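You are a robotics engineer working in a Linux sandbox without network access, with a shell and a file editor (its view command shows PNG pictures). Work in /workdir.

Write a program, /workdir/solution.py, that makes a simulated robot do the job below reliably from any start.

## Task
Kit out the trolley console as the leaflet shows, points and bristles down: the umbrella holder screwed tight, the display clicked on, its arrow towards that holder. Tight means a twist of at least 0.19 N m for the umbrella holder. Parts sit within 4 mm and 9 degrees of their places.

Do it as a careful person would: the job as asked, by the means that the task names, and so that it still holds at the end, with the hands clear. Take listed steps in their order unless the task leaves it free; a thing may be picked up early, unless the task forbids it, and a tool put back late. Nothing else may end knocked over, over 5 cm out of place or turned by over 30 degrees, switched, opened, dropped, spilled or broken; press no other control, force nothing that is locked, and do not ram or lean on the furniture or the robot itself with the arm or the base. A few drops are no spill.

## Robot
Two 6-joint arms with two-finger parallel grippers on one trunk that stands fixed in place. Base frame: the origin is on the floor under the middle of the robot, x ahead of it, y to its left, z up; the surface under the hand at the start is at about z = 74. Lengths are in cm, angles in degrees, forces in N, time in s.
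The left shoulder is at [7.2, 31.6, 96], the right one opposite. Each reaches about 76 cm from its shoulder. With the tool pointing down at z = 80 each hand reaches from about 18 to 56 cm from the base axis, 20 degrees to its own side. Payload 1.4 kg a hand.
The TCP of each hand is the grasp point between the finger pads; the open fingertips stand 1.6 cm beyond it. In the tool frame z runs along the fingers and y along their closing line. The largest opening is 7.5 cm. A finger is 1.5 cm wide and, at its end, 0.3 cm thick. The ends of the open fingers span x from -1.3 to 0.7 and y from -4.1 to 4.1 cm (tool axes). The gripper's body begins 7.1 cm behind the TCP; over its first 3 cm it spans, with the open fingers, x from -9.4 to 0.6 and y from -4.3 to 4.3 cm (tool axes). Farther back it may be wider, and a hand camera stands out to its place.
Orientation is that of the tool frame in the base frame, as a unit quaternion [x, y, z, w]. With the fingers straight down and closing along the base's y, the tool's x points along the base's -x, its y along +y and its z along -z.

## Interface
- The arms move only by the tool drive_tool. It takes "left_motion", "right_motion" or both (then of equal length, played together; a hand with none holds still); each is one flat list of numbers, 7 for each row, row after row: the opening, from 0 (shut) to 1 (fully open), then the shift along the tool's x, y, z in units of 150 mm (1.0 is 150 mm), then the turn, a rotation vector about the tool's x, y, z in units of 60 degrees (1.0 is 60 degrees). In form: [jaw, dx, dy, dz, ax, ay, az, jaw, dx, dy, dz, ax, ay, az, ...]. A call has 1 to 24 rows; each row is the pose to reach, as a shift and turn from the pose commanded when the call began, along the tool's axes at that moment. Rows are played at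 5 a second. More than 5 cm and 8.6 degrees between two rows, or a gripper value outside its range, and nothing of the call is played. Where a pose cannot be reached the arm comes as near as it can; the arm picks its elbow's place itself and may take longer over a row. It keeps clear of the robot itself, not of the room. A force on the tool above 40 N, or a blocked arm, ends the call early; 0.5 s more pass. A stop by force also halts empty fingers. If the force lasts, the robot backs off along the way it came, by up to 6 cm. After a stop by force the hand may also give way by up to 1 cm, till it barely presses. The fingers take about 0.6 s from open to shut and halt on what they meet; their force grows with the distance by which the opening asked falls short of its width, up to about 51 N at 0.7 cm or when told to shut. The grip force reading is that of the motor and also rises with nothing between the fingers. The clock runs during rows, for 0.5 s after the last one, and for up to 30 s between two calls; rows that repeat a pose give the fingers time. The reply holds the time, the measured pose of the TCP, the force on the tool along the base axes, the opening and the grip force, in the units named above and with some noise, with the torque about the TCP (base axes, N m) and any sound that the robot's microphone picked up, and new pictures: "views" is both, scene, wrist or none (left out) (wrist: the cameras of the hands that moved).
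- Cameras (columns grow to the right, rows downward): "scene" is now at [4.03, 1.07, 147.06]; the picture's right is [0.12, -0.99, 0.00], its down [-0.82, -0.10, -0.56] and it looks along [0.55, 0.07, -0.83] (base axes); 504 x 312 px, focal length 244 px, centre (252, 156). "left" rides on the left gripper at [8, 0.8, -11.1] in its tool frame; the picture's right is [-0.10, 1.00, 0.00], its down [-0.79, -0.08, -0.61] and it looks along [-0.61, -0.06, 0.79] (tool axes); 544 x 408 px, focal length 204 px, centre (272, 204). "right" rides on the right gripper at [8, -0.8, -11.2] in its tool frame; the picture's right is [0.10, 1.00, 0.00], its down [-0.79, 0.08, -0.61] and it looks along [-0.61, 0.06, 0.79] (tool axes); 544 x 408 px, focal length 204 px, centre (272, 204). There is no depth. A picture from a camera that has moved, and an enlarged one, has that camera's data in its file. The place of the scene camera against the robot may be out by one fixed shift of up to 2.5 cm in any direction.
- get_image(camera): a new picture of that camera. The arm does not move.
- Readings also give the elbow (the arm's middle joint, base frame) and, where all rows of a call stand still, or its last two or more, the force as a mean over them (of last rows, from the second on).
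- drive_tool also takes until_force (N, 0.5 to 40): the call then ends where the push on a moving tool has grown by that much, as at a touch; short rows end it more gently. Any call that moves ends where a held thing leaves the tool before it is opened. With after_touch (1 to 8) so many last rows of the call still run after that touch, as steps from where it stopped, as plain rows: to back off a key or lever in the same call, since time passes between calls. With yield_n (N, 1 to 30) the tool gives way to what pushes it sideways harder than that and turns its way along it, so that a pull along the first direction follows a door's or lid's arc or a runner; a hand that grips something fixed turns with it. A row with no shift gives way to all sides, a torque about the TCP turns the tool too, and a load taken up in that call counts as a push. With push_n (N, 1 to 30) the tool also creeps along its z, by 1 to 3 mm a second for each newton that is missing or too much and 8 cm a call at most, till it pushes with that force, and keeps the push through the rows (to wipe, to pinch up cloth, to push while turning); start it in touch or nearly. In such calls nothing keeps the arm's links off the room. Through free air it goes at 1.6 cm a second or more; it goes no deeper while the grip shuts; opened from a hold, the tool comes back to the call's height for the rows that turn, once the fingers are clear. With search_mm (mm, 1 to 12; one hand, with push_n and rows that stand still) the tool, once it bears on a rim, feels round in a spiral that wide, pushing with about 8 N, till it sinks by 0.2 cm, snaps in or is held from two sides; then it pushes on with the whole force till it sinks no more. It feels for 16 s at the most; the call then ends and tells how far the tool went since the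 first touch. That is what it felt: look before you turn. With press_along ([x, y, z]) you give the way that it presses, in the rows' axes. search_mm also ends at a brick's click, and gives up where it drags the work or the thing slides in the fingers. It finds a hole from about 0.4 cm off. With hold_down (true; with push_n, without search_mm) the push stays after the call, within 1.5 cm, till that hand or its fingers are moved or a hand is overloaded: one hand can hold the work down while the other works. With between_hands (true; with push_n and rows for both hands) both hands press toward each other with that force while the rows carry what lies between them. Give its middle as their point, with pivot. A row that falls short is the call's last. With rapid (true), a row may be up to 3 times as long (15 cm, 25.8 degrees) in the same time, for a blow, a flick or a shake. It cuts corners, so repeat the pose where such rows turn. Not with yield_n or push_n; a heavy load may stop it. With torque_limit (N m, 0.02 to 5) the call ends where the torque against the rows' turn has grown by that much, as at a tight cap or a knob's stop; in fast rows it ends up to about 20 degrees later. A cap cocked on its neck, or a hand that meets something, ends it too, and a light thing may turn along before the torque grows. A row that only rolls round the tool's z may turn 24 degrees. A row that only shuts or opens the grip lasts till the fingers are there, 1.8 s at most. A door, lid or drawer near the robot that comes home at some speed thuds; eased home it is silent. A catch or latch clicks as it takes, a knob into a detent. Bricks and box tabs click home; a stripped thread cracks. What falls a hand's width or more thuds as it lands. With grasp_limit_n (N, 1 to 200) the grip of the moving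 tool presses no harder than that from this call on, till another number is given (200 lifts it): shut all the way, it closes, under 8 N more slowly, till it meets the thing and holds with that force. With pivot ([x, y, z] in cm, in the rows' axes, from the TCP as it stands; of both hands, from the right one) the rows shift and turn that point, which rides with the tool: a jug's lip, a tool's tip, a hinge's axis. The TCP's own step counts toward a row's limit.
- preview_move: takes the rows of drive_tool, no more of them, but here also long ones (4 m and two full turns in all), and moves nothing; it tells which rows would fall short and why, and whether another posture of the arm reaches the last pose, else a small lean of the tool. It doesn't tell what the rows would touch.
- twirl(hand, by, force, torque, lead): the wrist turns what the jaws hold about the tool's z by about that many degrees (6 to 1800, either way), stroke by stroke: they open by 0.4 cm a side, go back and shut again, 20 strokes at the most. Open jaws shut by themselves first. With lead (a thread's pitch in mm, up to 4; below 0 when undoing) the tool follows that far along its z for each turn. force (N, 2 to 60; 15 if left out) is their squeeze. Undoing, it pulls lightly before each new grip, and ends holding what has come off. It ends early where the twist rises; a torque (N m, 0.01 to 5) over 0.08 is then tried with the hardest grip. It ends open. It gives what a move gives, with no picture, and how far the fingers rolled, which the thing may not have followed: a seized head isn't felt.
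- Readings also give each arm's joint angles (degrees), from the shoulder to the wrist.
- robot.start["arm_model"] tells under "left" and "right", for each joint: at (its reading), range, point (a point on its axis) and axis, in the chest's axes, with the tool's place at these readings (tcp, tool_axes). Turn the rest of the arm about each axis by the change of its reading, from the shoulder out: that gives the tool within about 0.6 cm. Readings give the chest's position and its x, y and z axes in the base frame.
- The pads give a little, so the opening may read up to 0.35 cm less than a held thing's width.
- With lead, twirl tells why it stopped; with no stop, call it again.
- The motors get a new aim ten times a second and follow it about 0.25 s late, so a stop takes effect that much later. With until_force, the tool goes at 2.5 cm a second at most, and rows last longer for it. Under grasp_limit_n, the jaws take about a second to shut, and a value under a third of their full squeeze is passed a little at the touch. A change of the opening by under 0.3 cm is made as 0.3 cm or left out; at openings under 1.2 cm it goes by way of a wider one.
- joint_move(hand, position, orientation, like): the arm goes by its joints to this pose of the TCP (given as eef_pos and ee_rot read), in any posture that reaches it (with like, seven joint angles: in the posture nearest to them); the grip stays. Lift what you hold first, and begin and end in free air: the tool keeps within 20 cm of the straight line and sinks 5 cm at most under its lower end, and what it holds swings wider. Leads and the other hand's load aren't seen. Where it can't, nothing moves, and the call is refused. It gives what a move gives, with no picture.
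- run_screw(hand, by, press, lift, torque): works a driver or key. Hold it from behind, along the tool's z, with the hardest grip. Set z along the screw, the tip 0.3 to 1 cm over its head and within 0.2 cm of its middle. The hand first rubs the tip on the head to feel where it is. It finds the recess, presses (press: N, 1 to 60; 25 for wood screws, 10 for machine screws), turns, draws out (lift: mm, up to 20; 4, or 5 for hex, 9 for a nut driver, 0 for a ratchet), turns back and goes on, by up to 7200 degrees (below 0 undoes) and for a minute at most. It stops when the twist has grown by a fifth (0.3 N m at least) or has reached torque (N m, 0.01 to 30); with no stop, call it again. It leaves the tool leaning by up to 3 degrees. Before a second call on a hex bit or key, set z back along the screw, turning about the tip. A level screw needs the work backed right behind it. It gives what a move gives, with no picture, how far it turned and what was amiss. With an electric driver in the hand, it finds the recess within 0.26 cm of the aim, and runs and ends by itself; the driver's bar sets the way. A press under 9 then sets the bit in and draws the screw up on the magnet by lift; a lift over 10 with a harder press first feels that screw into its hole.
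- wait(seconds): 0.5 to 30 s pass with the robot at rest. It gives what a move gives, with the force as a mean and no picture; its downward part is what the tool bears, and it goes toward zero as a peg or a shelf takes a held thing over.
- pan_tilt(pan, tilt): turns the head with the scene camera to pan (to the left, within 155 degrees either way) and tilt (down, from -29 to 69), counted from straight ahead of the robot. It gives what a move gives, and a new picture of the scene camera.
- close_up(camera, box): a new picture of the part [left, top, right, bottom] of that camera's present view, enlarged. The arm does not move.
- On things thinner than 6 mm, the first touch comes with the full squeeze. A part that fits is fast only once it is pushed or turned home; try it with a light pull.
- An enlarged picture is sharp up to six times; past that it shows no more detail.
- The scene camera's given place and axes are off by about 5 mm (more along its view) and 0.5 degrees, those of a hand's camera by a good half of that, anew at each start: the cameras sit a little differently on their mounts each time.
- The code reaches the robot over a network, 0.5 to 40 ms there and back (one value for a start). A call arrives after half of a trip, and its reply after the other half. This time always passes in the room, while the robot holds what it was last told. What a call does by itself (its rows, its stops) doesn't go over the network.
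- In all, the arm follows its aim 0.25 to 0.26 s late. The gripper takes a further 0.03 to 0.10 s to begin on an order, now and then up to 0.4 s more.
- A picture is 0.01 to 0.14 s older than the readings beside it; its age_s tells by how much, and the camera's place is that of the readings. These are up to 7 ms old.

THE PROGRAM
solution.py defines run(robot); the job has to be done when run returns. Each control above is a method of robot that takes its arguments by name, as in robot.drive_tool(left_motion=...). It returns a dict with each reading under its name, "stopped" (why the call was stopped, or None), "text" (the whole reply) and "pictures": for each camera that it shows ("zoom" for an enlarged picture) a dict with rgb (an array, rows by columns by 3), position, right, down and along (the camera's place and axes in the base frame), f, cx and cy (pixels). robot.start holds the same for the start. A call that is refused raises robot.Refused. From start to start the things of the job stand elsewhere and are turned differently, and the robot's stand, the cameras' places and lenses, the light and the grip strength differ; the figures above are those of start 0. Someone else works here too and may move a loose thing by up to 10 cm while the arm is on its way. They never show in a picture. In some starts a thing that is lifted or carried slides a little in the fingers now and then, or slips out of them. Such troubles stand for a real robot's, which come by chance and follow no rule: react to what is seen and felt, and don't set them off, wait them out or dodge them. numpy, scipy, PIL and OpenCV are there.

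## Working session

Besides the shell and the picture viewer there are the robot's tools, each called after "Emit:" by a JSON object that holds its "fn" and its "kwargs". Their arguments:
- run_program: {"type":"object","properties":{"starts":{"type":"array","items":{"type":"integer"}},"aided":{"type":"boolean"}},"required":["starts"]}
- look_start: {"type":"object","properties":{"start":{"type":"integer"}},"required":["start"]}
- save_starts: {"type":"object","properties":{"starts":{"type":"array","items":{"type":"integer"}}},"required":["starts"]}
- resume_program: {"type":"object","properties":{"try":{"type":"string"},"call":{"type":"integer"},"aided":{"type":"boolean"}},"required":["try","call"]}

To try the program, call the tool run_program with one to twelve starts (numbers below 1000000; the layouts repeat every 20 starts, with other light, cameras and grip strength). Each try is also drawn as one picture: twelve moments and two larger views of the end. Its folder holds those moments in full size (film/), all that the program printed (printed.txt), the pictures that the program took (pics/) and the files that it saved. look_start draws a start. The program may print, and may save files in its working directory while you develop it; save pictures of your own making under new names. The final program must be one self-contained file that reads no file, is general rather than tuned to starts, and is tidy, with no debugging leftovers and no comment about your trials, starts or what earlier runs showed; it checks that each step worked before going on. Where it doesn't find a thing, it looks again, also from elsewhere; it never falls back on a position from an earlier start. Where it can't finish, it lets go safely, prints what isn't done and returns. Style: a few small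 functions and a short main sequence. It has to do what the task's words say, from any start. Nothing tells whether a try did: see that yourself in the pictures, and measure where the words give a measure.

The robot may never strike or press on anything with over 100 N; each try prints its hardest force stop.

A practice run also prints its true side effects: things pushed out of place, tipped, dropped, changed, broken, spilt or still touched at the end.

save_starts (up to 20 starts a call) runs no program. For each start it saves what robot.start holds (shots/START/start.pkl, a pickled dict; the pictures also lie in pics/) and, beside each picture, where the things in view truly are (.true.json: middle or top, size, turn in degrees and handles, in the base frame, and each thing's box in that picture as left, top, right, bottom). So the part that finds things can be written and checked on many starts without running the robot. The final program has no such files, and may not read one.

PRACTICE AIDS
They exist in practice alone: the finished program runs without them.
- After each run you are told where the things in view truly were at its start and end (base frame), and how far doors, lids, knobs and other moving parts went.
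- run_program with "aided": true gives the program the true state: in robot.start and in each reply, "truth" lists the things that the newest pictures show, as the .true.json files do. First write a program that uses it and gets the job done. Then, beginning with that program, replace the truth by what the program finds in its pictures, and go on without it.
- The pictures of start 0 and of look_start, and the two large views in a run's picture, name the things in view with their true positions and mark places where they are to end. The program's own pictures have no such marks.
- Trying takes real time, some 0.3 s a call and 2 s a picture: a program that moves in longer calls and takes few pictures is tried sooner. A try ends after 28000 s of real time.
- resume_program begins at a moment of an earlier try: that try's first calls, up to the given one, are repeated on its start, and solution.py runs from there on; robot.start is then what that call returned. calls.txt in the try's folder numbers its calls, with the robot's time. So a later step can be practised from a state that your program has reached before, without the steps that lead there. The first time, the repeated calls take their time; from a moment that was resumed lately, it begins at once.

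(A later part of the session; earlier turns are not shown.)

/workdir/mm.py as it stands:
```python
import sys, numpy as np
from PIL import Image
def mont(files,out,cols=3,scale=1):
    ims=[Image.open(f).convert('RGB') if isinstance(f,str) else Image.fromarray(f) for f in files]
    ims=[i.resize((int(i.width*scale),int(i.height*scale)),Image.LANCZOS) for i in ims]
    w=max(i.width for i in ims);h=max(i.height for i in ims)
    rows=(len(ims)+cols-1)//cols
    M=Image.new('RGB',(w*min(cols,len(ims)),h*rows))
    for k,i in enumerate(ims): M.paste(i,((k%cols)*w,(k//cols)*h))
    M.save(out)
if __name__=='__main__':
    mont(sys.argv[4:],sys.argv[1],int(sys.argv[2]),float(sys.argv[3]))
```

```bash
cd /workdir; ls runs; cat runs/003*/printed.txt; cat runs/003*/calls.txt
```

```text
002_start10
003_start0
003_start12
003_start13
003_start6
## jm 1.1 None
clock: 1.9
left_eef_pos: [18.26, 52.82, 97.03]
left_ee_rot: [-0.001, 1.0, 0.005, -0.002]
left_force: [0.2, -0.3, 0.0]
left_moment: [0.04, 0.0, -0.02]
left_gripper_width: 7.5
left_grasp_force: 0.0
left_joint angles: [-53.6, 2.0, 0.0, 104.8, 72.8, 90.5, -53.4]
left_elbow: [7.71, 32.3, 122.4]
right_eef_pos: [21.99, -50.12, 100.03]
right_ee_rot: [0.421, 0.903, -0.041, 0.077]
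right_force: [0.6, -0.6, 0.4]
right_moment: [-0.05, 0.05, -0.05]
right_gripper_width: 7.5
right_grasp_force: 0.0
right_joint angles: [-51.1, -2.7, 0.0, 101.7, 71.0, 90.3, -1.2]
right_elbow: [6.49, -30.58, 122.41]
chest position: [0.01, 0.0, 95.99]
chest axes: [[1.0, -0.0001, 0.0], [0.0001, 1.0, 0.0], [0.0, 0.0, 1.0]]
head pan, tilt: [7.1, 56.0]
## jm 1.7 None
## pt 2.6 None
clock: 4.1
left_eef_pos: [21.93, 49.98, 99.96]
left_ee_rot: [-0.42, 0.904, 0.037, 0.077]
left_force: [0.6, 2.1, -0.1]
left_moment: [0.0, 0.03, 0.01]
left_gripper_width: 7.5
left_grasp_force: 0.1
left_joint angles: [-51.3, -2.9, 0.0, 102.1, 71.0, 89.9, -1.5]
left_elbow: [6.39, 30.49, 122.41]
right_eef_pos: [21.97, -50.13, 100.03]
right_ee_rot: [0.421, 0.903, -0.041, 0.077]
right_force: [1.0, -0.8, 0.2]
right_moment: [-0.03, 0.05, -0.02]
right_gripper_width: 7.5
right_grasp_force: 0.0
right_joint angles: [-51.2, -2.7, 0.0, 101.7, 71.0, 90.2, -1.3]
right_elbow: [6.49, -30.58, 122.41]
chest position: [0.01, 0.0, 95.99]
chest axes: [[1.0, 0.0, 0.0], [0.0, 1.0, 0.0], [0.0, 0.0, 1.0]]
head pan, tilt: [-0.1, 56.0]
['trolley console', 'match ball', 'long tee', 'short tee', 'score pencil', 'marker pen', 'marker chip', 'pitch fork', 'groove cleaner']
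## zoom trolley console 2.9 None
## zoom score pencil 3.1 None
## zoom groove cleaner 3.3 None
{'stopped': None, 'text': 'every row is in reach', 'every row is in reach': '', 'truth': [{'name': 'trolley console', 'centre': [54.5, 10.0, 76.4], 'size': [27.0, 17.6, 4.9], 'yaw': -90.0, 'tilt': 0, 'foot_top_z': [74.0, 78.9]}, {'name': 'match ball', 'centre': [55.8, 34.0, 78.0], 'size': [4.3, 4.3, 4.3], 'yaw': -166.0, 'tilt': 20, 'foot_top_z': [75.3, 80.7]}, {'name': 'match ball', 'centre': [52.8, 46.1, 78.0], 'size': [4.3, 4.3, 4.3], 'yaw': -116.0, 'tilt': 36, 'foot_top_z': [74.5, 81.5]}, {'name': 'match ball', 'centre': [54.3, 40.0, 78.0], 'size': [4.3, 4.3, 4.3], 'yaw': -66.0, 'tilt': 62, 'foot_top_z': [74.5, 81.5]}, {'name': 'long tee', 'centre': [36.4, 42.4, 77.9], 'size': [1.1, 1.1, 7.0], 'yaw': -76.0, 'tilt': 0, 'foot_top_z': [74.4, 81.4]}, {'name': 'long tee', 'centre': [38.5, 33.9, 77.9], 'size': [1.1, 1.1, 7.0], 'yaw': -76.0, 'tilt': 0, 'foot_top_z': [74.4, 81.4]}, {'name': 'long tee', 'centre': [39.5, 29.6, 77.9], 'size': [1.1, 1.1, 7.0], 'yaw': -76.0, 'tilt': 0, 'foot_top_z': [74.4, 81.4]}, {'name': 'long tee', 'centre': [41.8, 39.2, 77.9], 'size': [1.1, 1.1, 7.0], 'yaw': -76.0, 'tilt': 0, 'foot_top_z': [74.4, 81.4]}, {'name': 'short tee', 'centre': [37.4, 38.2, 77.1], 'size': [1.1, 1.1, 5.4], 'yaw': -76.0, 'tilt': 0, 'foot_top_z': [74.4, 79.8]}, {'name': 'short tee', 'centre': [40.8, 43.5, 77.1], 'size': [1.1, 1.1, 5.4], 'yaw': -76.0, 'tilt': 0, 'foot_top_z': [74.4, 79.8]}, {'name': 'score pencil', 'centre': [42.8, 35.0, 78.9], 'size': [0.7, 0.7, 8.9], 'yaw': -76.0, 'tilt': 2, 'foot_top_z': [74.4, 83.3]}, {'name': 'marker pen', 'centre': [43.9, 30.7, 79.2], 'size': [1.4, 1.4, 9.6], 'yaw': -76.0, 'tilt': 0, 'foot_top_z': [74.4, 84.0]}, {'name': 'marker chip', 'centre':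 [48.7, 34.1, 76.4], 'size': [4.0, 4.0, 0.3], 'yaw': -76.0, 'tilt': 90, 'foot_top_z': [74.3, 78.5]}, {'name': 'marker chip', 'centre': [46.6, 42.9, 76.4], 'size': [4.0, 4.0, 0.3], 'yaw': -76.0, 'tilt': 90, 'foot_top_z': [74.3, 78.5]}, {'name': 'pitch fork', 'centre': [39.9, -20.0, 78.2], 'size': [2.2, 0.9, 7.6], 'yaw': -62.0, 'tilt': 1, 'foot_top_z': [74.4, 82.0]}, {'name': 'groove cleaner', 'centre': [42.2, -24.5, 78.9], 'size': [1.8, 1.8, 9.1], 'yaw': -62.0, 'tilt': 0, 'foot_top_z': [74.4, 83.5]}], 'pictures': {}}
{'stopped': None, 'text': 'right hand would fall short: row 1 (row 1: joint 4 at its end (1 is at the shoulder); short by 44.9 cm and 0.0 degrees; no clear posture reaches the last pose from here)', 'right hand would fall short': 'row 1 (row 1: joint 4 at its end (1 is at the shoulder); short by 44.9 cm and 0.0 degrees; no clear posture reaches the last pose from here)', 'truth': [{'name': 'trolley console', 'centre': [54.5, 10.0, 76.4], 'size': [27.0, 17.6, 4.9], 'yaw': -90.0, 'tilt': 0, 'foot_top_z': [74.0, 78.9]}, {'name': 'match ball', 'centre': [55.8, 34.0, 78.0], 'size': [4.3, 4.3, 4.3], 'yaw': -166.0, 'tilt': 20, 'foot_top_z': [75.3, 80.7]}, {'name': 'match ball', 'centre': [52.8, 46.1, 78.0], 'size': [4.3, 4.3, 4.3], 'yaw': -116.0, 'tilt': 36, 'foot_top_z': [74.5, 81.5]}, {'name': 'match ball', 'centre': [54.3, 40.0, 78.0], 'size': [4.3, 4.3, 4.3], 'yaw': -66.0, 'tilt': 62, 'foot_top_z': [74.5, 81.5]}, {'name': 'long tee', 'centre': [36.4, 42.4, 77.9], 'size': [1.1, 1.1, 7.0], 'yaw': -76.0, 'tilt': 0, 'foot_top_z': [74.4, 81.4]}, {'name': 'long tee', 'centre': [38.5, 33.9, 77.9], 'size': [1.1, 1.1, 7.0], 'yaw': -76.0, 'tilt': 0, 'foot_top_z': [74.4, 81.4]}, {'name': 'long tee', 'centre': [39.5, 29.6, 77.9], 'size': [1.1, 1.1, 7.0], 'yaw': -76.0, 'tilt':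 0, 'foot_top_z': [74.4, 81.4]}, {'name': 'long tee', 'centre': [41.8, 39.2, 77.9], 'size': [1.1, 1.1, 7.0], 'yaw': -76.0, 'tilt': 0, 'foot_top_z': [74.4, 81.4]}, {'name': 'short tee', 'centre': [37.4, 38.2, 77.1], 'size': [1.1, 1.1, 5.4], 'yaw': -76.0, 'tilt': 0, 'foot_top_z': [74.4, 79.8]}, {'name': 'short tee', 'centre': [40.8, 43.5, 77.1], 'size': [1.1, 1.1, 5.4], 'yaw': -76.0, 'tilt': 0, 'foot_top_z': [74.4, 79.8]}, {'name': 'score pencil', 'centre': [42.8, 35.0, 78.9], 'size': [0.7, 0.7, 8.9], 'yaw': -76.0, 'tilt': 2, 'foot_top_z': [74.4, 83.3]}, {'name': 'marker pen', 'centre': [43.9, 30.7, 79.2], 'size': [1.4, 1.4, 9.6], 'yaw': -76.0, 'tilt': 0, 'foot_top_z': [74.4, 84.0]}, {'name': 'marker chip', 'centre': [48.7, 34.1, 76.4], 'size': [4.0, 4.0, 0.3], 'yaw': -76.0, 'tilt': 90, 'foot_top_z': [74.3, 78.5]}, {'name': 'marker chip', 'centre': [46.6, 42.9, 76.4], 'size': [4.0, 4.0, 0.3], 'yaw': -76.0, 'tilt': 90, 'foot_top_z': [74.3, 78.5]}, {'name': 'pitch fork', 'centre': [39.9, -20.0, 78.2], 'size': [2.2, 0.9, 7.6], 'yaw': -62.0, 'tilt': 1, 'foot_top_z': [74.4, 82.0]}, {'name': 'groove cleaner', 'centre': [42.2, -24.5, 78.9], 'size': [1.8, 1.8, 9.1], 'yaw': -62.0, 'tilt': 0, 'foot_top_z': [74.4, 83.5]}], 'pictures': {}}
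## jm 4.3 None
## img 4.6 None
## jm 5.3 None
## img 5.7 None
## jm 0.6 None
clock: 1.0
left_eef_pos: [27.24, 44.77, 96.89]
left_ee_rot: [-0.001, 1.0, 0.003, -0.002]
left_force: [-1.0, -0.9, 0.0]
left_moment: [0.03, 0.0, 0.01]
left_gripper_width: 7.5
left_grasp_force: 0.1
left_joint angles: [-29.7, 5.2, 0.0, 101.7, 73.0, 90.5, -29.6]
left_elbow: [9.81, 32.21, 122.3]
right_eef_pos: [21.98, -49.97, 99.97]
right_ee_rot: [0.42, 0.903, -0.037, 0.077]
right_force: [1.0, -1.0, -1.4]
right_moment: [-0.08, 0.03, 0.01]
right_gripper_width: 7.5
right_grasp_force: 0.1
right_joint angles: [-51.2, -2.9, 0.0, 102.1, 71.0, 89.9, -1.3]
right_elbow: [6.41, -30.49, 122.42]
chest position: [-0.01, 0.0, 95.99]
chest axes: [[1.0, 0.0, 0.0], [0.0, 1.0, 0.0], [0.0, 0.0, 1.0]]
head pan, tilt: [-1.1, 57.8]
## jm 1.2 None
## pt 1.9 None
clock: 3.0
left_eef_pos: [21.97, 49.98, 100.02]
left_ee_rot: [-0.419, 0.904, 0.039, 0.077]
left_force: [0.6, -0.4, -0.6]
left_moment: [0.0, 0.05, 0.03]
left_gripper_width: 7.5
left_grasp_force: 0.1
left_joint angles: [-51.1, -3.0, 0.0, 102.0, 71.0, 90.1, -1.4]
left_elbow: [6.41, 30.49, 122.39]
right_eef_pos: [21.99, -49.97, 99.96]
right_ee_rot: [0.42, 0.904, -0.037, 0.077]
right_force: [0.8, -0.6, 0.0]
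right_moment: [0.0, -0.01, 0.03]
right_gripper_width: 7.5
right_grasp_force: 0.1
right_joint angles: [-51.2, -2.9, 0.0, 102.1, 71.0, 89.9, -1.3]
right_elbow: [6.41, -30.49, 122.42]
chest position: [-0.01, 0.0, 95.99]
chest axes: [[1.0, 0.0, 0.0], [0.0, 1.0, 0.0], [0.0, 0.0, 1.0]]
head pan, tilt: [0.0, 56.0]
['trolley console', 'match ball', 'long tee', 'short tee', 'score pencil', 'marker pen', 'marker chip', 'pitch fork', 'groove cleaner']
## zoom trolley console 2.1 None
## zoom score pencil 2.3 None
## zoom groove cleaner 2.6 None
{'stopped': None, 'text': 'every row is in reach', 'every row is in reach': '', 'truth': [{'name': 'trolley console', 'centre': [52.1, -15.9, 76.4], 'size': [27.0, 17.6, 4.9], 'yaw': -150.0, 'tilt': 0, 'foot_top_z': [74.0, 78.9]}, {'name': 'match ball', 'centre': [63.8, 15.6, 78.0], 'size': [4.3, 4.3, 4.3], 'yaw': -152.0, 'tilt': 20, 'foot_top_z': [75.3, 80.7]}, {'name': 'match ball', 'centre': [57.9, 26.5, 78.0], 'size': [4.3, 4.3, 4.3], 'yaw': -102.0, 'tilt': 36, 'foot_top_z': [74.5, 81.5]}, {'name': 'match ball', 'centre': [60.8, 21.1, 78.0], 'size': [4.3, 4.3, 4.3], 'yaw': -52.0, 'tilt': 62, 'foot_top_z': [74.5, 81.5]}, {'name': 'long tee', 'centre': [42.9, 18.9, 77.9], 'size': [1.1, 1.1, 7.0], 'yaw': -62.0, 'tilt': 0, 'foot_top_z': [74.4, 81.4]}, {'name': 'long tee', 'centre': [47.1, 11.1, 77.9], 'size': [1.1, 1.1, 7.0], 'yaw': -62.0, 'tilt': 0, 'foot_top_z': [74.4, 81.4]}, {'name': 'long tee', 'centre': [49.2, 7.3, 77.9], 'size': [1.1, 1.1, 7.0], 'yaw': -62.0, 'tilt': 0, 'foot_top_z': [74.4, 81.4]}, {'name': 'long tee', 'centre': [49.0, 17.2, 77.9], 'size': [1.1, 1.1, 7.0], 'yaw': -62.0, 'tilt': 0, 'foot_top_z': [74.4, 81.4]}, {'name': 'short tee', 'centre': [45.0, 15.0, 77.1], 'size': [1.1, 1.1, 5.4], 'yaw': -62.0, 'tilt': 0, 'foot_top_z':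 [74.4, 79.8]}, {'name': 'short tee', 'centre': [46.9, 21.0, 77.1], 'size': [1.1, 1.1, 5.4], 'yaw': -62.0, 'tilt': 0, 'foot_top_z': [74.4, 79.8]}, {'name': 'score pencil', 'centre': [51.0, 13.3, 78.9], 'size': [0.7, 0.7, 8.9], 'yaw': -62.0, 'tilt': 2, 'foot_top_z': [74.4, 83.3]}, {'name': 'marker pen', 'centre': [53.2, 9.4, 79.2], 'size': [1.4, 1.4, 9.6], 'yaw': -62.0, 'tilt': 0, 'foot_top_z': [74.4, 84.0]}, {'name': 'marker chip', 'centre': [57.0, 13.9, 76.4], 'size': [4.0, 4.0, 0.3], 'yaw': -62.0, 'tilt': 90, 'foot_top_z': [74.3, 78.5]}, {'name': 'marker chip', 'centre': [52.7, 21.9, 76.4], 'size': [4.0, 4.0, 0.3], 'yaw': -62.0, 'tilt': 90, 'foot_top_z': [74.3, 78.5]}, {'name': 'pitch fork', 'centre': [49.3, -37.9, 78.2], 'size': [2.2, 0.9, 7.6], 'yaw': -86.0, 'tilt': 1, 'foot_top_z': [74.4, 82.0]}, {'name': 'groove cleaner', 'centre': [49.6, -42.9, 78.9], 'size': [1.8, 1.8, 9.1], 'yaw': -86.0, 'tilt': 0, 'foot_top_z': [74.4, 83.5]}], 'pictures': {}}
{'stopped': None, 'text': 'right hand would fall short: row 1 (row 1: joint 4 at its end (1 is at the shoulder); short by 44.9 cm and 0.0 degrees; no clear posture reaches the last pose from here)', 'right hand would fall short': 'row 1 (row 1: joint 4 at its end (1 is at the shoulder); short by 44.9 cm and 0.0 degrees; no clear posture reaches the last pose from here)', 'truth': [{'name': 'trolley console', 'centre': [52.1, -15.9, 76.4], 'size': [27.0, 17.6, 4.9], 'yaw': -150.0, 'tilt': 0, 'foot_top_z': [74.0, 78.9]}, {'name': 'match ball', 'centre': [63.8, 15.6, 78.0], 'size': [4.3, 4.3, 4.3], 'yaw': -152.0, 'tilt': 20, 'foot_top_z': [75.3, 80.7]}, {'name': 'match ball', 'centre': [57.9, 26.5, 78.0], 'size': [4.3, 4.3, 4.3], 'yaw': -102.0, 'tilt': 36, 'foot_top_z': [74.5, 81.5]}, {'name': 'match ball', 'centre': [60.8, 21.1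, 78.0], 'size': [4.3, 4.3, 4.3], 'yaw': -52.0, 'tilt': 62, 'foot_top_z': [74.5, 81.5]}, {'name': 'long tee', 'centre': [42.9, 18.9, 77.9], 'size': [1.1, 1.1, 7.0], 'yaw': -62.0, 'tilt': 0, 'foot_top_z': [74.4, 81.4]}, {'name': 'long tee', 'centre': [47.1, 11.1, 77.9], 'size': [1.1, 1.1, 7.0], 'yaw': -62.0, 'tilt': 0, 'foot_top_z': [74.4, 81.4]}, {'name': 'long tee', 'centre': [49.2, 7.3, 77.9], 'size': [1.1, 1.1, 7.0], 'yaw': -62.0, 'tilt': 0, 'foot_top_z': [74.4, 81.4]}, {'name': 'long tee', 'centre': [49.0, 17.2, 77.9], 'size': [1.1, 1.1, 7.0], 'yaw': -62.0, 'tilt': 0, 'foot_top_z': [74.4, 81.4]}, {'name': 'short tee', 'centre': [45.0, 15.0, 77.1], 'size': [1.1, 1.1, 5.4], 'yaw': -62.0, 'tilt': 0, 'foot_top_z': [74.4, 79.8]}, {'name': 'short tee', 'centre': [46.9, 21.0, 77.1], 'size': [1.1, 1.1, 5.4], 'yaw': -62.0, 'tilt': 0, 'foot_top_z': [74.4, 79.8]}, {'name': 'score pencil', 'centre': [51.0, 13.3, 78.9], 'size': [0.7, 0.7, 8.9], 'yaw': -62.0, 'tilt': 2, 'foot_top_z': [74.4, 83.3]}, {'name': 'marker pen', 'centre': [53.2, 9.4, 79.2], 'size': [1.4, 1.4, 9.6], 'yaw': -62.0, 'tilt': 0, 'foot_top_z': [74.4, 84.0]}, {'name': 'marker chip', 'centre': [57.0, 13.9, 76.4], 'size': [4.0, 4.0, 0.3], 'yaw': -62.0, 'tilt': 90, 'foot_top_z': [74.3, 78.5]}, {'name': 'marker chip', 'centre': [52.7, 21.9, 76.4], 'size': [4.0, 4.0, 0.3], 'yaw': -62.0, 'tilt': 90, 'foot_top_z': [74.3, 78.5]}, {'name': 'pitch fork', 'centre': [49.3, -37.9, 78.2], 'size': [2.2, 0.9, 7.6], 'yaw': -86.0, 'tilt': 1, 'foot_top_z': [74.4, 82.0]}, {'name': 'groove cleaner', 'centre': [49.6, -42.9, 78.9], 'size': [1.8, 1.8, 9.1], 'yaw': -86.0, 'tilt': 0, 'foot_top_z': [74.4, 83.5]}], 'pictures': {}}
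## jm 3.4 None
## img 3.7 None
## jm 4.6 None
## img 5.0 None
## jm 0.6 None
clock: 1.1
left_eef_pos: [22.43, 50.03, 96.96]
left_ee_rot: [-0.001, 1.0, 0.003, -0.001]
left_force: [-0.5, -0.2, -0.5]
left_moment: [-0.01, 0.02, 0.03]
left_gripper_width: 7.5
left_grasp_force: 0.0
left_joint angles: [-43.7, 3.6, 0.0, 103.2, 73.1, 90.3, -43.6]
left_elbow: [8.7, 32.49, 122.3]
right_eef_pos: [22.0, -50.04, 99.98]
right_ee_rot: [0.42, 0.904, -0.037, 0.078]
right_force: [2.0, -2.9, 1.6]
right_moment: [0.03, 0.01, 0.02]
right_gripper_width: 7.5
right_grasp_force: 0.1
right_joint angles: [-51.2, -2.8, 0.0, 101.8, 71.0, 89.8, -1.5]
right_elbow: [6.5, -30.6, 122.39]
chest position: [-0.0, -0.0, 95.99]
chest axes: [[1.0, -0.0001, 0.0], [0.0001, 1.0, 0.0], [0.0, 0.0, 1.0]]
head pan, tilt: [-8.3, 54.2]
## jm 1.2 None
## pt 2.0 None
clock: 3.2
left_eef_pos: [21.99, 50.01, 99.98]
left_ee_rot: [-0.42, 0.903, 0.036, 0.077]
left_force: [-2.3, -0.2, -0.9]
left_moment: [0.01, -0.03, 0.0]
left_gripper_width: 7.5
left_grasp_force: 0.0
left_joint angles: [-51.3, -2.7, 0.0, 101.8, 71.1, 89.7, -1.4]
left_elbow: [6.51, 30.61, 122.41]
right_eef_pos: [22.0, -50.03, 99.98]
right_ee_rot: [0.419, 0.904, -0.037, 0.078]
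right_force: [1.4, -2.7, 2.3]
right_moment: [0.0, 0.01, 0.01]
right_gripper_width: 7.5
right_grasp_force: 0.1
right_joint angles: [-51.2, -2.7, 0.0, 101.9, 71.0, 89.8, -1.5]
right_elbow: [6.5, -30.6, 122.39]
chest position: [-0.0, -0.0, 95.99]
chest axes: [[1.0, 0.0, 0.0], [0.0, 1.0, 0.0], [0.0, 0.0, 1.0]]
head pan, tilt: [0.0, 56.0]
['trolley console', 'match ball', 'long tee', 'marker pen', 'marker chip', 'pitch fork', 'groove cleaner', 'laser finder', 'score card', 'distance display', 'umbrella holder', 'gear block', 'tee block']
## zoom trolley console 2.2 None
Traceback (most recent call last):
  File "solution.py", line 20, in run
    c=np.array(T[n]['centre'])+([8,0,0] if n[0]=='g' else [3,3,0] if n[0]=='s' else 0)
               ~^^^
KeyError: 'score pencil'
## jm 1.1 None
clock: 1.8
left_eef_pos: [22.79, 50.12, 96.97]
left_ee_rot: [-0.002, 1.0, 0.004, -0.001]
left_force: [0.2, 0.5, -0.3]
left_moment: [-0.04, 0.02, -0.03]
left_gripper_width: 7.5
left_grasp_force: 0.2
left_joint angles: [-43.3, 4.1, 0.0, 102.6, 72.9, 90.5, -43.1]
left_elbow: [8.81, 32.71, 122.28]
right_eef_pos: [22.01, -50.11, 100.01]
right_ee_rot: [0.423, 0.902, -0.039, 0.08]
right_force: [1.2, -1.8, -0.4]
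right_moment: [-0.09, 0.02, 0.03]
right_gripper_width: 7.5
right_grasp_force: 0.0
right_joint angles: [-51.4, -3.0, 0.0, 102.1, 70.7, 89.9, -1.1]
right_elbow: [6.4, -30.5, 122.4]
chest position: [-0.0, -0.01, 95.99]
chest axes: [[1.0, -0.0001, 0.0], [0.0001, 1.0, 0.0], [0.0, 0.0, 1.0]]
head pan, tilt: [-1.3, 59.2]
## jm 1.6 None
## pt 2.4 None
clock: 3.9
left_eef_pos: [21.94, 50.01, 99.93]
left_ee_rot: [-0.419, 0.904, 0.037, 0.078]
left_force: [0.4, 0.7, -1.7]
left_moment: [0.02, 0.02, -0.03]
left_gripper_width: 7.5
left_grasp_force: 0.0
left_joint angles: [-51.3, -2.9, 0.0, 102.1, 70.9, 89.8, -1.6]
left_elbow: [6.4, 30.51, 122.4]
right_eef_pos: [21.98, -50.12, 99.99]
right_ee_rot: [0.423, 0.902, -0.039, 0.08]
right_force: [2.2, -1.4, 0.4]
right_moment: [-0.02, 0.02, 0.01]
right_gripper_width: 7.5
right_grasp_force: 0.0
right_joint angles: [-51.4, -3.0, 0.0, 102.1, 70.7, 89.9, -1.1]
right_elbow: [6.4, -30.5, 122.4]
chest position: [-0.0, -0.01, 95.99]
chest axes: [[1.0, 0.0, 0.0], [0.0, 1.0, 0.0], [0.0, 0.0, 1.0]]
head pan, tilt: [0.0, 56.1]
['trolley console', 'match ball', 'long tee', 'short tee', 'score pencil', 'marker pen', 'marker chip', 'pitch fork', 'groove cleaner', 'laser finder', 'score card']
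## zoom trolley console 2.6 None
## zoom score pencil 2.9 None
## zoom groove cleaner 3.1 None
{'stopped': None, 'text': 'every row is in reach', 'every row is in reach': '', 'truth': [{'name': 'trolley console', 'centre': [64.2, -3.8, 76.4], 'size': [27.0, 17.6, 4.9], 'yaw': 95.0, 'tilt': 0, 'foot_top_z': [74.0, 78.9]}, {'name': 'match ball', 'centre': [53.9, 19.6, 78.0], 'size': [4.3, 4.3, 4.3], 'yaw': 147.0, 'tilt': 20, 'foot_top_z': [75.3, 80.7]}, {'name': 'match ball', 'centre': [60.6, 30.0, 78.0], 'size': [4.3, 4.3, 4.3], 'yaw': -163.0, 'tilt': 36, 'foot_top_z': [74.5, 81.5]}, {'name': 'match ball', 'centre': [57.2, 24.8, 78.0], 'size': [4.3, 4.3, 4.3], 'yaw': -113.0, 'tilt': 62, 'foot_top_z': [74.5, 81.5]}, {'name': 'long tee', 'centre': [46.7, 39.5, 77.9], 'size': [1.1, 1.1, 7.0], 'yaw': -123.0, 'tilt': 0, 'foot_top_z': [74.4, 81.4]}, {'name': 'long tee', 'centre': [42.0, 32.1, 77.9], 'size': [1.1, 1.1, 7.0], 'yaw': -123.0, 'tilt': 0, 'foot_top_z': [74.4, 81.4]}, {'name': 'long tee', 'centre': [39.6, 28.4, 77.9], 'size': [1.1, 1.1, 7.0], 'yaw': -123.0, 'tilt': 0, 'foot_top_z': [74.4, 81.4]}, {'name': 'short tee', 'centre': [50.5, 37.0, 77.1], 'size': [1.1, 1.1, 5.4], 'yaw': -123.0, 'tilt': 0, 'foot_top_z': [74.4, 79.8]}, {'name': 'score pencil', 'centre': [45.7, 29.8, 78.9], 'size': [0.7, 0.7, 8.9], 'yaw': -123.0, 'tilt': 2, 'foot_top_z': [74.4, 83.3]}, {'name': 'marker pen', 'centre': [43.3, 25.9, 79.2], 'size': [1.4, 1.4, 9.6], 'yaw': -123.0, 'tilt': 0, 'foot_top_z': [74.4, 84.0]}, {'name': 'marker chip', 'centre': [49.1, 24.8, 76.4], 'size': [4.0, 4.0, 0.3], 'yaw': -123.0, 'tilt': 90, 'foot_top_z': [74.3, 78.5]}, {'name': 'marker chip', 'centre': [54.0, 32.3, 76.4], 'size': [4.0, 4.0, 0.3], 'yaw': -123.0, 'tilt': 90, 'foot_top_z': [74.3, 78.5]}, {'name': 'pitch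 fork', 'centre': [56.2, -24.5, 78.2], 'size': [2.2, 0.9, 7.6], 'yaw': -108.0, 'tilt': 1, 'foot_top_z': [74.4, 82.0]}, {'name': 'groove cleaner', 'centre': [54.6, -29.2, 78.9], 'size': [1.8, 1.8, 9.1], 'yaw': -108.0, 'tilt': 0, 'foot_top_z': [74.4, 83.5]}, {'name': 'laser finder', 'centre': [66.8, -29.2, 81.5], 'size': [7.2, 3.8, 10.2], 'yaw': -108.0, 'tilt': 0, 'foot_top_z': [76.4, 86.6]}, {'name': 'score card', 'centre': [71.2, -38.7, 79.9], 'size': [10.0, 0.2, 11.0], 'yaw': -108.0, 'tilt': 1, 'foot_top_z': [74.4, 85.4]}], 'pictures': {}}
{'stopped': None, 'text': 'right hand would fall short: row 1 (row 1: joint 4 at its end (1 is at the shoulder); short by 44.9 cm and 0.0 degrees; no clear posture reaches the last pose from here)', 'right hand would fall short': 'row 1 (row 1: joint 4 at its end (1 is at the shoulder); short by 44.9 cm and 0.0 degrees; no clear posture reaches the last pose from here)', 'truth': [{'name': 'trolley console', 'centre': [64.2, -3.8, 76.4], 'size': [27.0, 17.6, 4.9], 'yaw': 95.0, 'tilt': 0, 'foot_top_z': [74.0, 78.9]}, {'name': 'match ball', 'centre': [53.9, 19.6, 78.0], 'size': [4.3, 4.3, 4.3], 'yaw': 147.0, 'tilt': 20, 'foot_top_z': [75.3, 80.7]}, {'name': 'match ball', 'centre': [60.6, 30.0, 78.0], 'size': [4.3, 4.3, 4.3], 'yaw': -163.0, 'tilt': 36, 'foot_top_z': [74.5, 81.5]}, {'name': 'match ball', 'centre': [57.2, 24.8, 78.0], 'size': [4.3, 4.3, 4.3], 'yaw': -113.0, 'tilt': 62, 'foot_top_z': [74.5, 81.5]}, {'name': 'long tee', 'centre': [46.7, 39.5, 77.9], 'size': [1.1, 1.1, 7.0], 'yaw': -123.0, 'tilt': 0, 'foot_top_z': [74.4, 81.4]}, {'name': 'long tee', 'centre': [42.0, 32.1, 77.9], 'size': [1.1, 1.1, 7.0], 'yaw': -123.0, 'tilt': 0, 'foot_top_z': [74.4, 81.4]}, {'name': 'long tee', 'centre': [39.6, 28.4, 77.9], 'size': [1.1, 1.1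, 7.0], 'yaw': -123.0, 'tilt': 0, 'foot_top_z': [74.4, 81.4]}, {'name': 'short tee', 'centre': [50.5, 37.0, 77.1], 'size': [1.1, 1.1, 5.4], 'yaw': -123.0, 'tilt': 0, 'foot_top_z': [74.4, 79.8]}, {'name': 'score pencil', 'centre': [45.7, 29.8, 78.9], 'size': [0.7, 0.7, 8.9], 'yaw': -123.0, 'tilt': 2, 'foot_top_z': [74.4, 83.3]}, {'name': 'marker pen', 'centre': [43.3, 25.9, 79.2], 'size': [1.4, 1.4, 9.6], 'yaw': -123.0, 'tilt': 0, 'foot_top_z': [74.4, 84.0]}, {'name': 'marker chip', 'centre': [49.1, 24.8, 76.4], 'size': [4.0, 4.0, 0.3], 'yaw': -123.0, 'tilt': 90, 'foot_top_z': [74.3, 78.5]}, {'name': 'marker chip', 'centre': [54.0, 32.3, 76.4], 'size': [4.0, 4.0, 0.3], 'yaw': -123.0, 'tilt': 90, 'foot_top_z': [74.3, 78.5]}, {'name': 'pitch fork', 'centre': [56.2, -24.5, 78.2], 'size': [2.2, 0.9, 7.6], 'yaw': -108.0, 'tilt': 1, 'foot_top_z': [74.4, 82.0]}, {'name': 'groove cleaner', 'centre': [54.6, -29.2, 78.9], 'size': [1.8, 1.8, 9.1], 'yaw': -108.0, 'tilt': 0, 'foot_top_z': [74.4, 83.5]}, {'name': 'laser finder', 'centre': [66.8, -29.2, 81.5], 'size': [7.2, 3.8, 10.2], 'yaw': -108.0, 'tilt': 0, 'foot_top_z': [76.4, 86.6]}, {'name': 'score card', 'centre': [71.2, -38.7, 79.9], 'size': [10.0, 0.2, 11.0], 'yaw': -108.0, 'tilt': 1, 'foot_top_z': [74.4, 85.4]}], 'pictures': {}}
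Traceback (most recent call last):
  File "solution.py", line 26, in run
    r=rec('jm',robot.joint_move(hand='right',position=[c[0]-2,c[1],98],orientation=list(down(0,10).as_quat())))
               ~~~~~~~~~~~~~~~~^^^^^^^^^^^^^^^^^^^^^^^^^^^^^^^^^^^^^^^^^^^^^^^^^^^^^^^^^^^^^^^^^^^^^^^^^^^^^^^
Refused: it found no way there; nothing moved
1 1.9 s joint_move
2 2.9 s joint_move
3 4.1 s pan_tilt
4 4.1 s close_up
5 4.2 s close_up
6 4.2 s close_up
7 4.2 s preview_move
8 4.3 s preview_move
9 5.7 s joint_move
10 5.8 s get_image
11 7.0 s joint_move
12 7.0 s get_image
1 1.0 s joint_move
2 1.9 s joint_move
3 3.0 s pan_tilt
4 3.0 s close_up
5 3.0 s close_up
6 3.0 s close_up
7 3.1 s preview_move
8 3.1 s preview_move
9 4.4 s joint_move
10 4.5 s get_image
11 6.0 s joint_move
12 6.0 s get_image
1 1.1 s joint_move
2 2.1 s joint_move
3 3.2 s pan_tilt
4 3.2 s close_up
1 1.8 s joint_move
2 2.8 s joint_move
3 3.9 s pan_tilt
4 3.9 s close_up
5 3.9 s close_up
6 3.9 s close_up
7 3.9 s preview_move
8 4.0 s preview_move
```

```bash
cd /workdir; ls runs/003_start0/pics | grep png | tr '\n' ' '; python3 mm.py pics/a.png 3 1.2 runs/003_start0/pics/00[1-9]*.png runs/003_start12/pics/00[1-9]*.png
```

```text
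000_left.png 000_right.png 000_scene.png 003_scene.png 004_zoom.png 005_zoom.png 006_zoom.png 010_right.png 012_left.png 
```

View /workdir/pics/a.png

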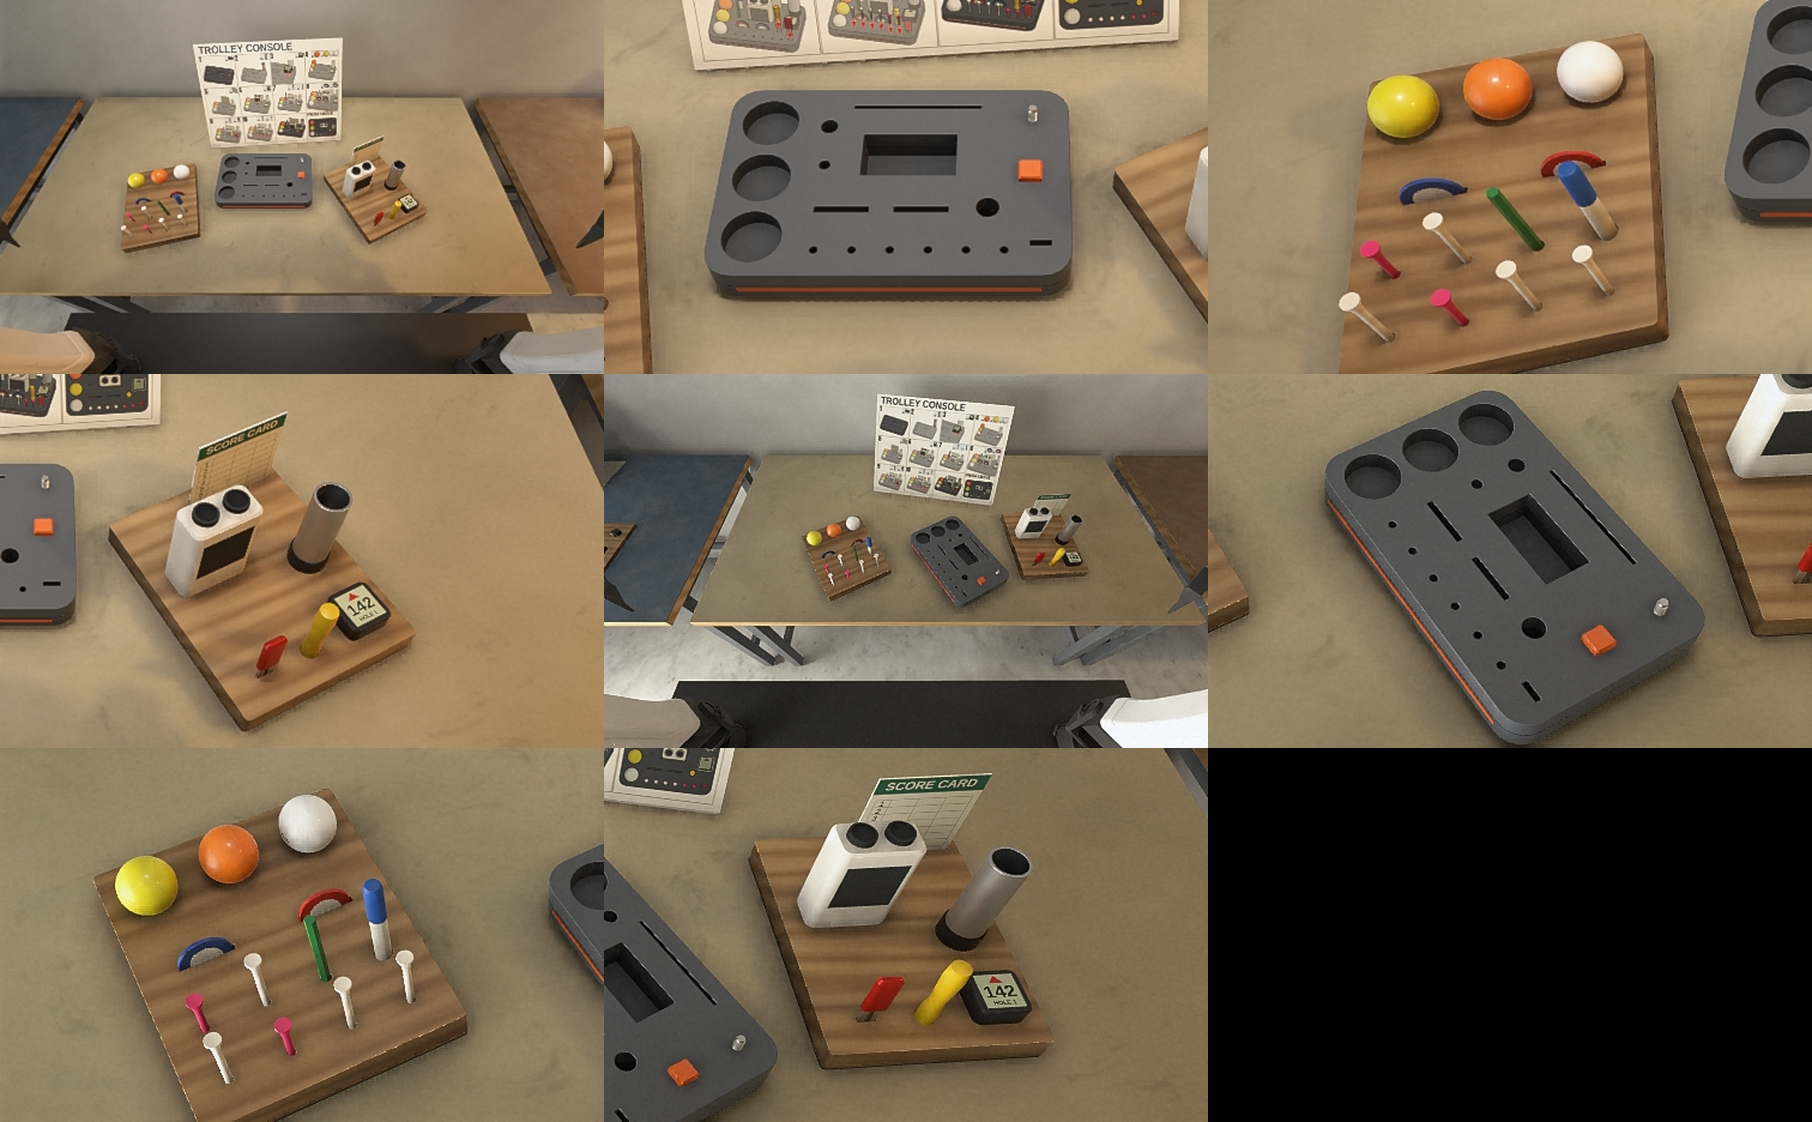

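```bash
cd /workdir; cat > src/exp0.py <<'E'
import numpy as np, pickle, json, time, os
from scipy.spatial.transform import Rotation as Rot
np.set_printoptions(precision=2,suppress=True,linewidth=160)
def down(yaw=0,tilt=0):
    return Rot.from_euler('z',yaw,degrees=True)*Rot.from_euler('y',180-tilt,degrees=True)
class A:
    def __init__(s,robot,side):
        s.robot=robot;s.side=side;s.jaw=1;s.take(robot.start);s.cp=s.p;s.cR=s.R
    def take(s,r):
        s.r=r;s.p=np.array(r[s.side+'_eef_pos']);s.R=Rot.from_quat(r[s.side+'_ee_rot']);s.F=np.array(r[s.side+'_force']);return r
    def jm(s,p,R):
        s.take(s.robot.joint_move(hand=s.side,position=[float(x) for x in p],orientation=[float(x) for x in R.as_quat()]));s.cp=np.array(p,float);s.cR=R;s.show('jm')
    def show(s,n):
        print(n,s.side,s.r['clock'],'cmd',s.cp,'err',s.p-s.cp,(s.R*s.cR.inv()).as_rotvec(degrees=True),'F',s.F,s.r[s.side+'_gripper_width'],s.r[s.side+'_grasp_force'],s.r['stopped'])
    def go(s,p,R=None,step=2.0,jaw=None,hold=0,**k):
        R=s.cR if R is None else R
        if jaw is not None:s.jaw=jaw
        d=s.cR.inv().apply(np.array(p)-s.cp);w=(s.cR.inv()*R).as_rotvec(degrees=True)
        n=int(min(24-hold,max(1,np.ceil(np.linalg.norm(d)/step),np.ceil(np.linalg.norm(w)/6))))
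        rows=[[s.jaw,*(d*min(i,n)/n/15),*(w*min(i,n)/n/60)] for i in range(1,n+1+hold)]
        r=s.take(s.robot.drive_tool(**{s.side+'_motion':[float(x) for r in rows for x in r]},**k))
        s.cp=np.array(p,float);s.cR=R;s.show('go')
        if r['stopped']: s.cp=s.p;print([l for l in r['text'].split('\n') if not l.startswith(('left_','right_','chest','head'))])
        return r
def things(robot):
    r=robot.get_image(camera='scene');return {t['name']:t for t in r['truth']}
def loc(t,v):
    return np.array(t['centre'])*[1,1,0]+Rot.from_euler('z',t['yaw'],degrees=True).apply(v)
E
cp src/exp0.py solution.py; cat >> solution.py <<'E'
def run(robot):
    L=A(robot,'left');R=A(robot,'right')
    T=things(robot);print(T['tee block'])
    g=T['gear block']
    R.jm(loc(g,[0,-15,92]),down(14+90)); R.go(loc(g,[0,-15,76.8]),jaw=0)
    for i in range(8):
        R.go(loc(g,[0,-13+i,76.8]),step=.5)
    R.go(loc(g,[0,-15,77]));R.go(loc(g,[0,-15,95]));R.jm([22,-50,100],down(-50,10))
    g=T['tee block']
    L.jm(loc(g,[0,-16,92]),down(0)); L.go(loc(g,[0,-16,76.8]),jaw=0)
    for i in range(8):
        L.go(loc(g,[0,-13+i,76.8]),step=.5)
    L.go(loc(g,[0,-16,77]));L.go(loc(g,[0,-16,95]))
    g=T['trolley console']
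    L.jm([22,50,100],down(50,10))
    R.jm(loc(g,[-17,0,92]),down(40)); R.go(loc(g,[-17,0,77.5]),jaw=0)
    for i in range(9):
        R.go(loc(g,[-15+i,0,77.5]),step=.5)
    R.go(loc(g,[-17,0,77.5]));R.go(loc(g,[-17,0,90]))
    for ax in range(3):
        for sg in (1,-1):
            for i in range(5):
                R.go(R.cp+np.eye(3)[ax]*.1*sg)
    R.jm([22,-50,100],down(-50,10))
    T2=things(robot)
    for n in ('gear block','tee block','trolley console'):
        if n in T2: print(n,T[n]['centre'],T2[n]['centre'],T2[n]['yaw'])
    print(' '*3000)
E
```

```text
(no output)
```

Emit:
{"fn": "run_program", "kwargs": {"starts": [13], "aided": true}}

```text
start 13: the program ran to its end; ended at 76 s after 72 calls; force stops 0; side effects: none; picture: runs/004_start13/film.png
truly, at the start (base frame, cm): trolley console middle [51.5, -0.7, 76.4], turned 40.0 degrees; match ball middle [57.2, 19.9, 78.0], turned 174.0 degrees; match ball middle [58.5, 32.2, 78.0], turned -136.0 degrees; match ball middle [57.9, 26.1, 78.0], turned -86.0 degrees; long tee middle [40.9, 25.7, 77.9], turned -96.0 degrees; long tee middle [40.4, 21.3, 77.9], turned -96.0 degrees; marker pen middle [44.9, 20.8, 79.2], turned -96.0 degrees; marker chip middle [50.6, 22.4, 76.4], turned -96.0 degrees; pitch fork middle [36.2, -28.8, 78.2], turned -76.0 degrees; groove cleaner middle [37.3, -33.6, 78.9], turned -76.0 degrees; laser finder middle [47.7, -27.1, 81.5], turned -76.0 degrees; score card middle [56.5, -32.8, 79.9], turned -76.0 degrees; distance display middle [39.8, -39.2, 77.2], turned -76.0 degrees; umbrella holder middle [46.9, -37.4, 81.1], turned -76.0 degrees; gear block middle [46.0, -31.9, 75.2], turned -76.0 degrees; tee block middle [50.1, 26.9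, 75.2], turned -96.0 degrees
truly, at the end (base frame, cm): trolley console middle [53.2, 1.0, 76.4], turned 40.0 degrees; match ball middle [57.2, 19.9, 78.0], turned 174.0 degrees; match ball middle [58.6, 32.2, 78.0], turned -136.0 degrees; match ball middle [57.9, 26.1, 78.0], turned -86.0 degrees; long tee middle [41.0, 25.6, 77.9], turned -96.0 degrees; long tee middle [40.5, 21.3, 77.9], turned -96.0 degrees; marker pen middle [44.9, 20.8, 79.2], turned -96.0 degrees; marker chip middle [51.6, 31.3, 76.4], turned -96.0 degrees; pitch fork middle [38.5, -28.4, 78.2], turned -75.0 degrees; groove cleaner middle [39.7, -33.3, 78.9], turned -78.0 degrees; laser finder middle [49.7, -26.8, 81.5], turned -75.0 degrees; score card middle [58.8, -32.3, 79.9], turned -75.0 degrees; distance display middle [41.9, -38.9, 77.2], turned -75.0 degrees; umbrella holder middle [49.0, -37.0, 81.1], turned -75.0 degrees; gear block middle [48.3, -31.5, 75.2], turned -75.0 degrees; tee block middle [50.1, 26.9, 75.2], turned -96.0 degrees
```

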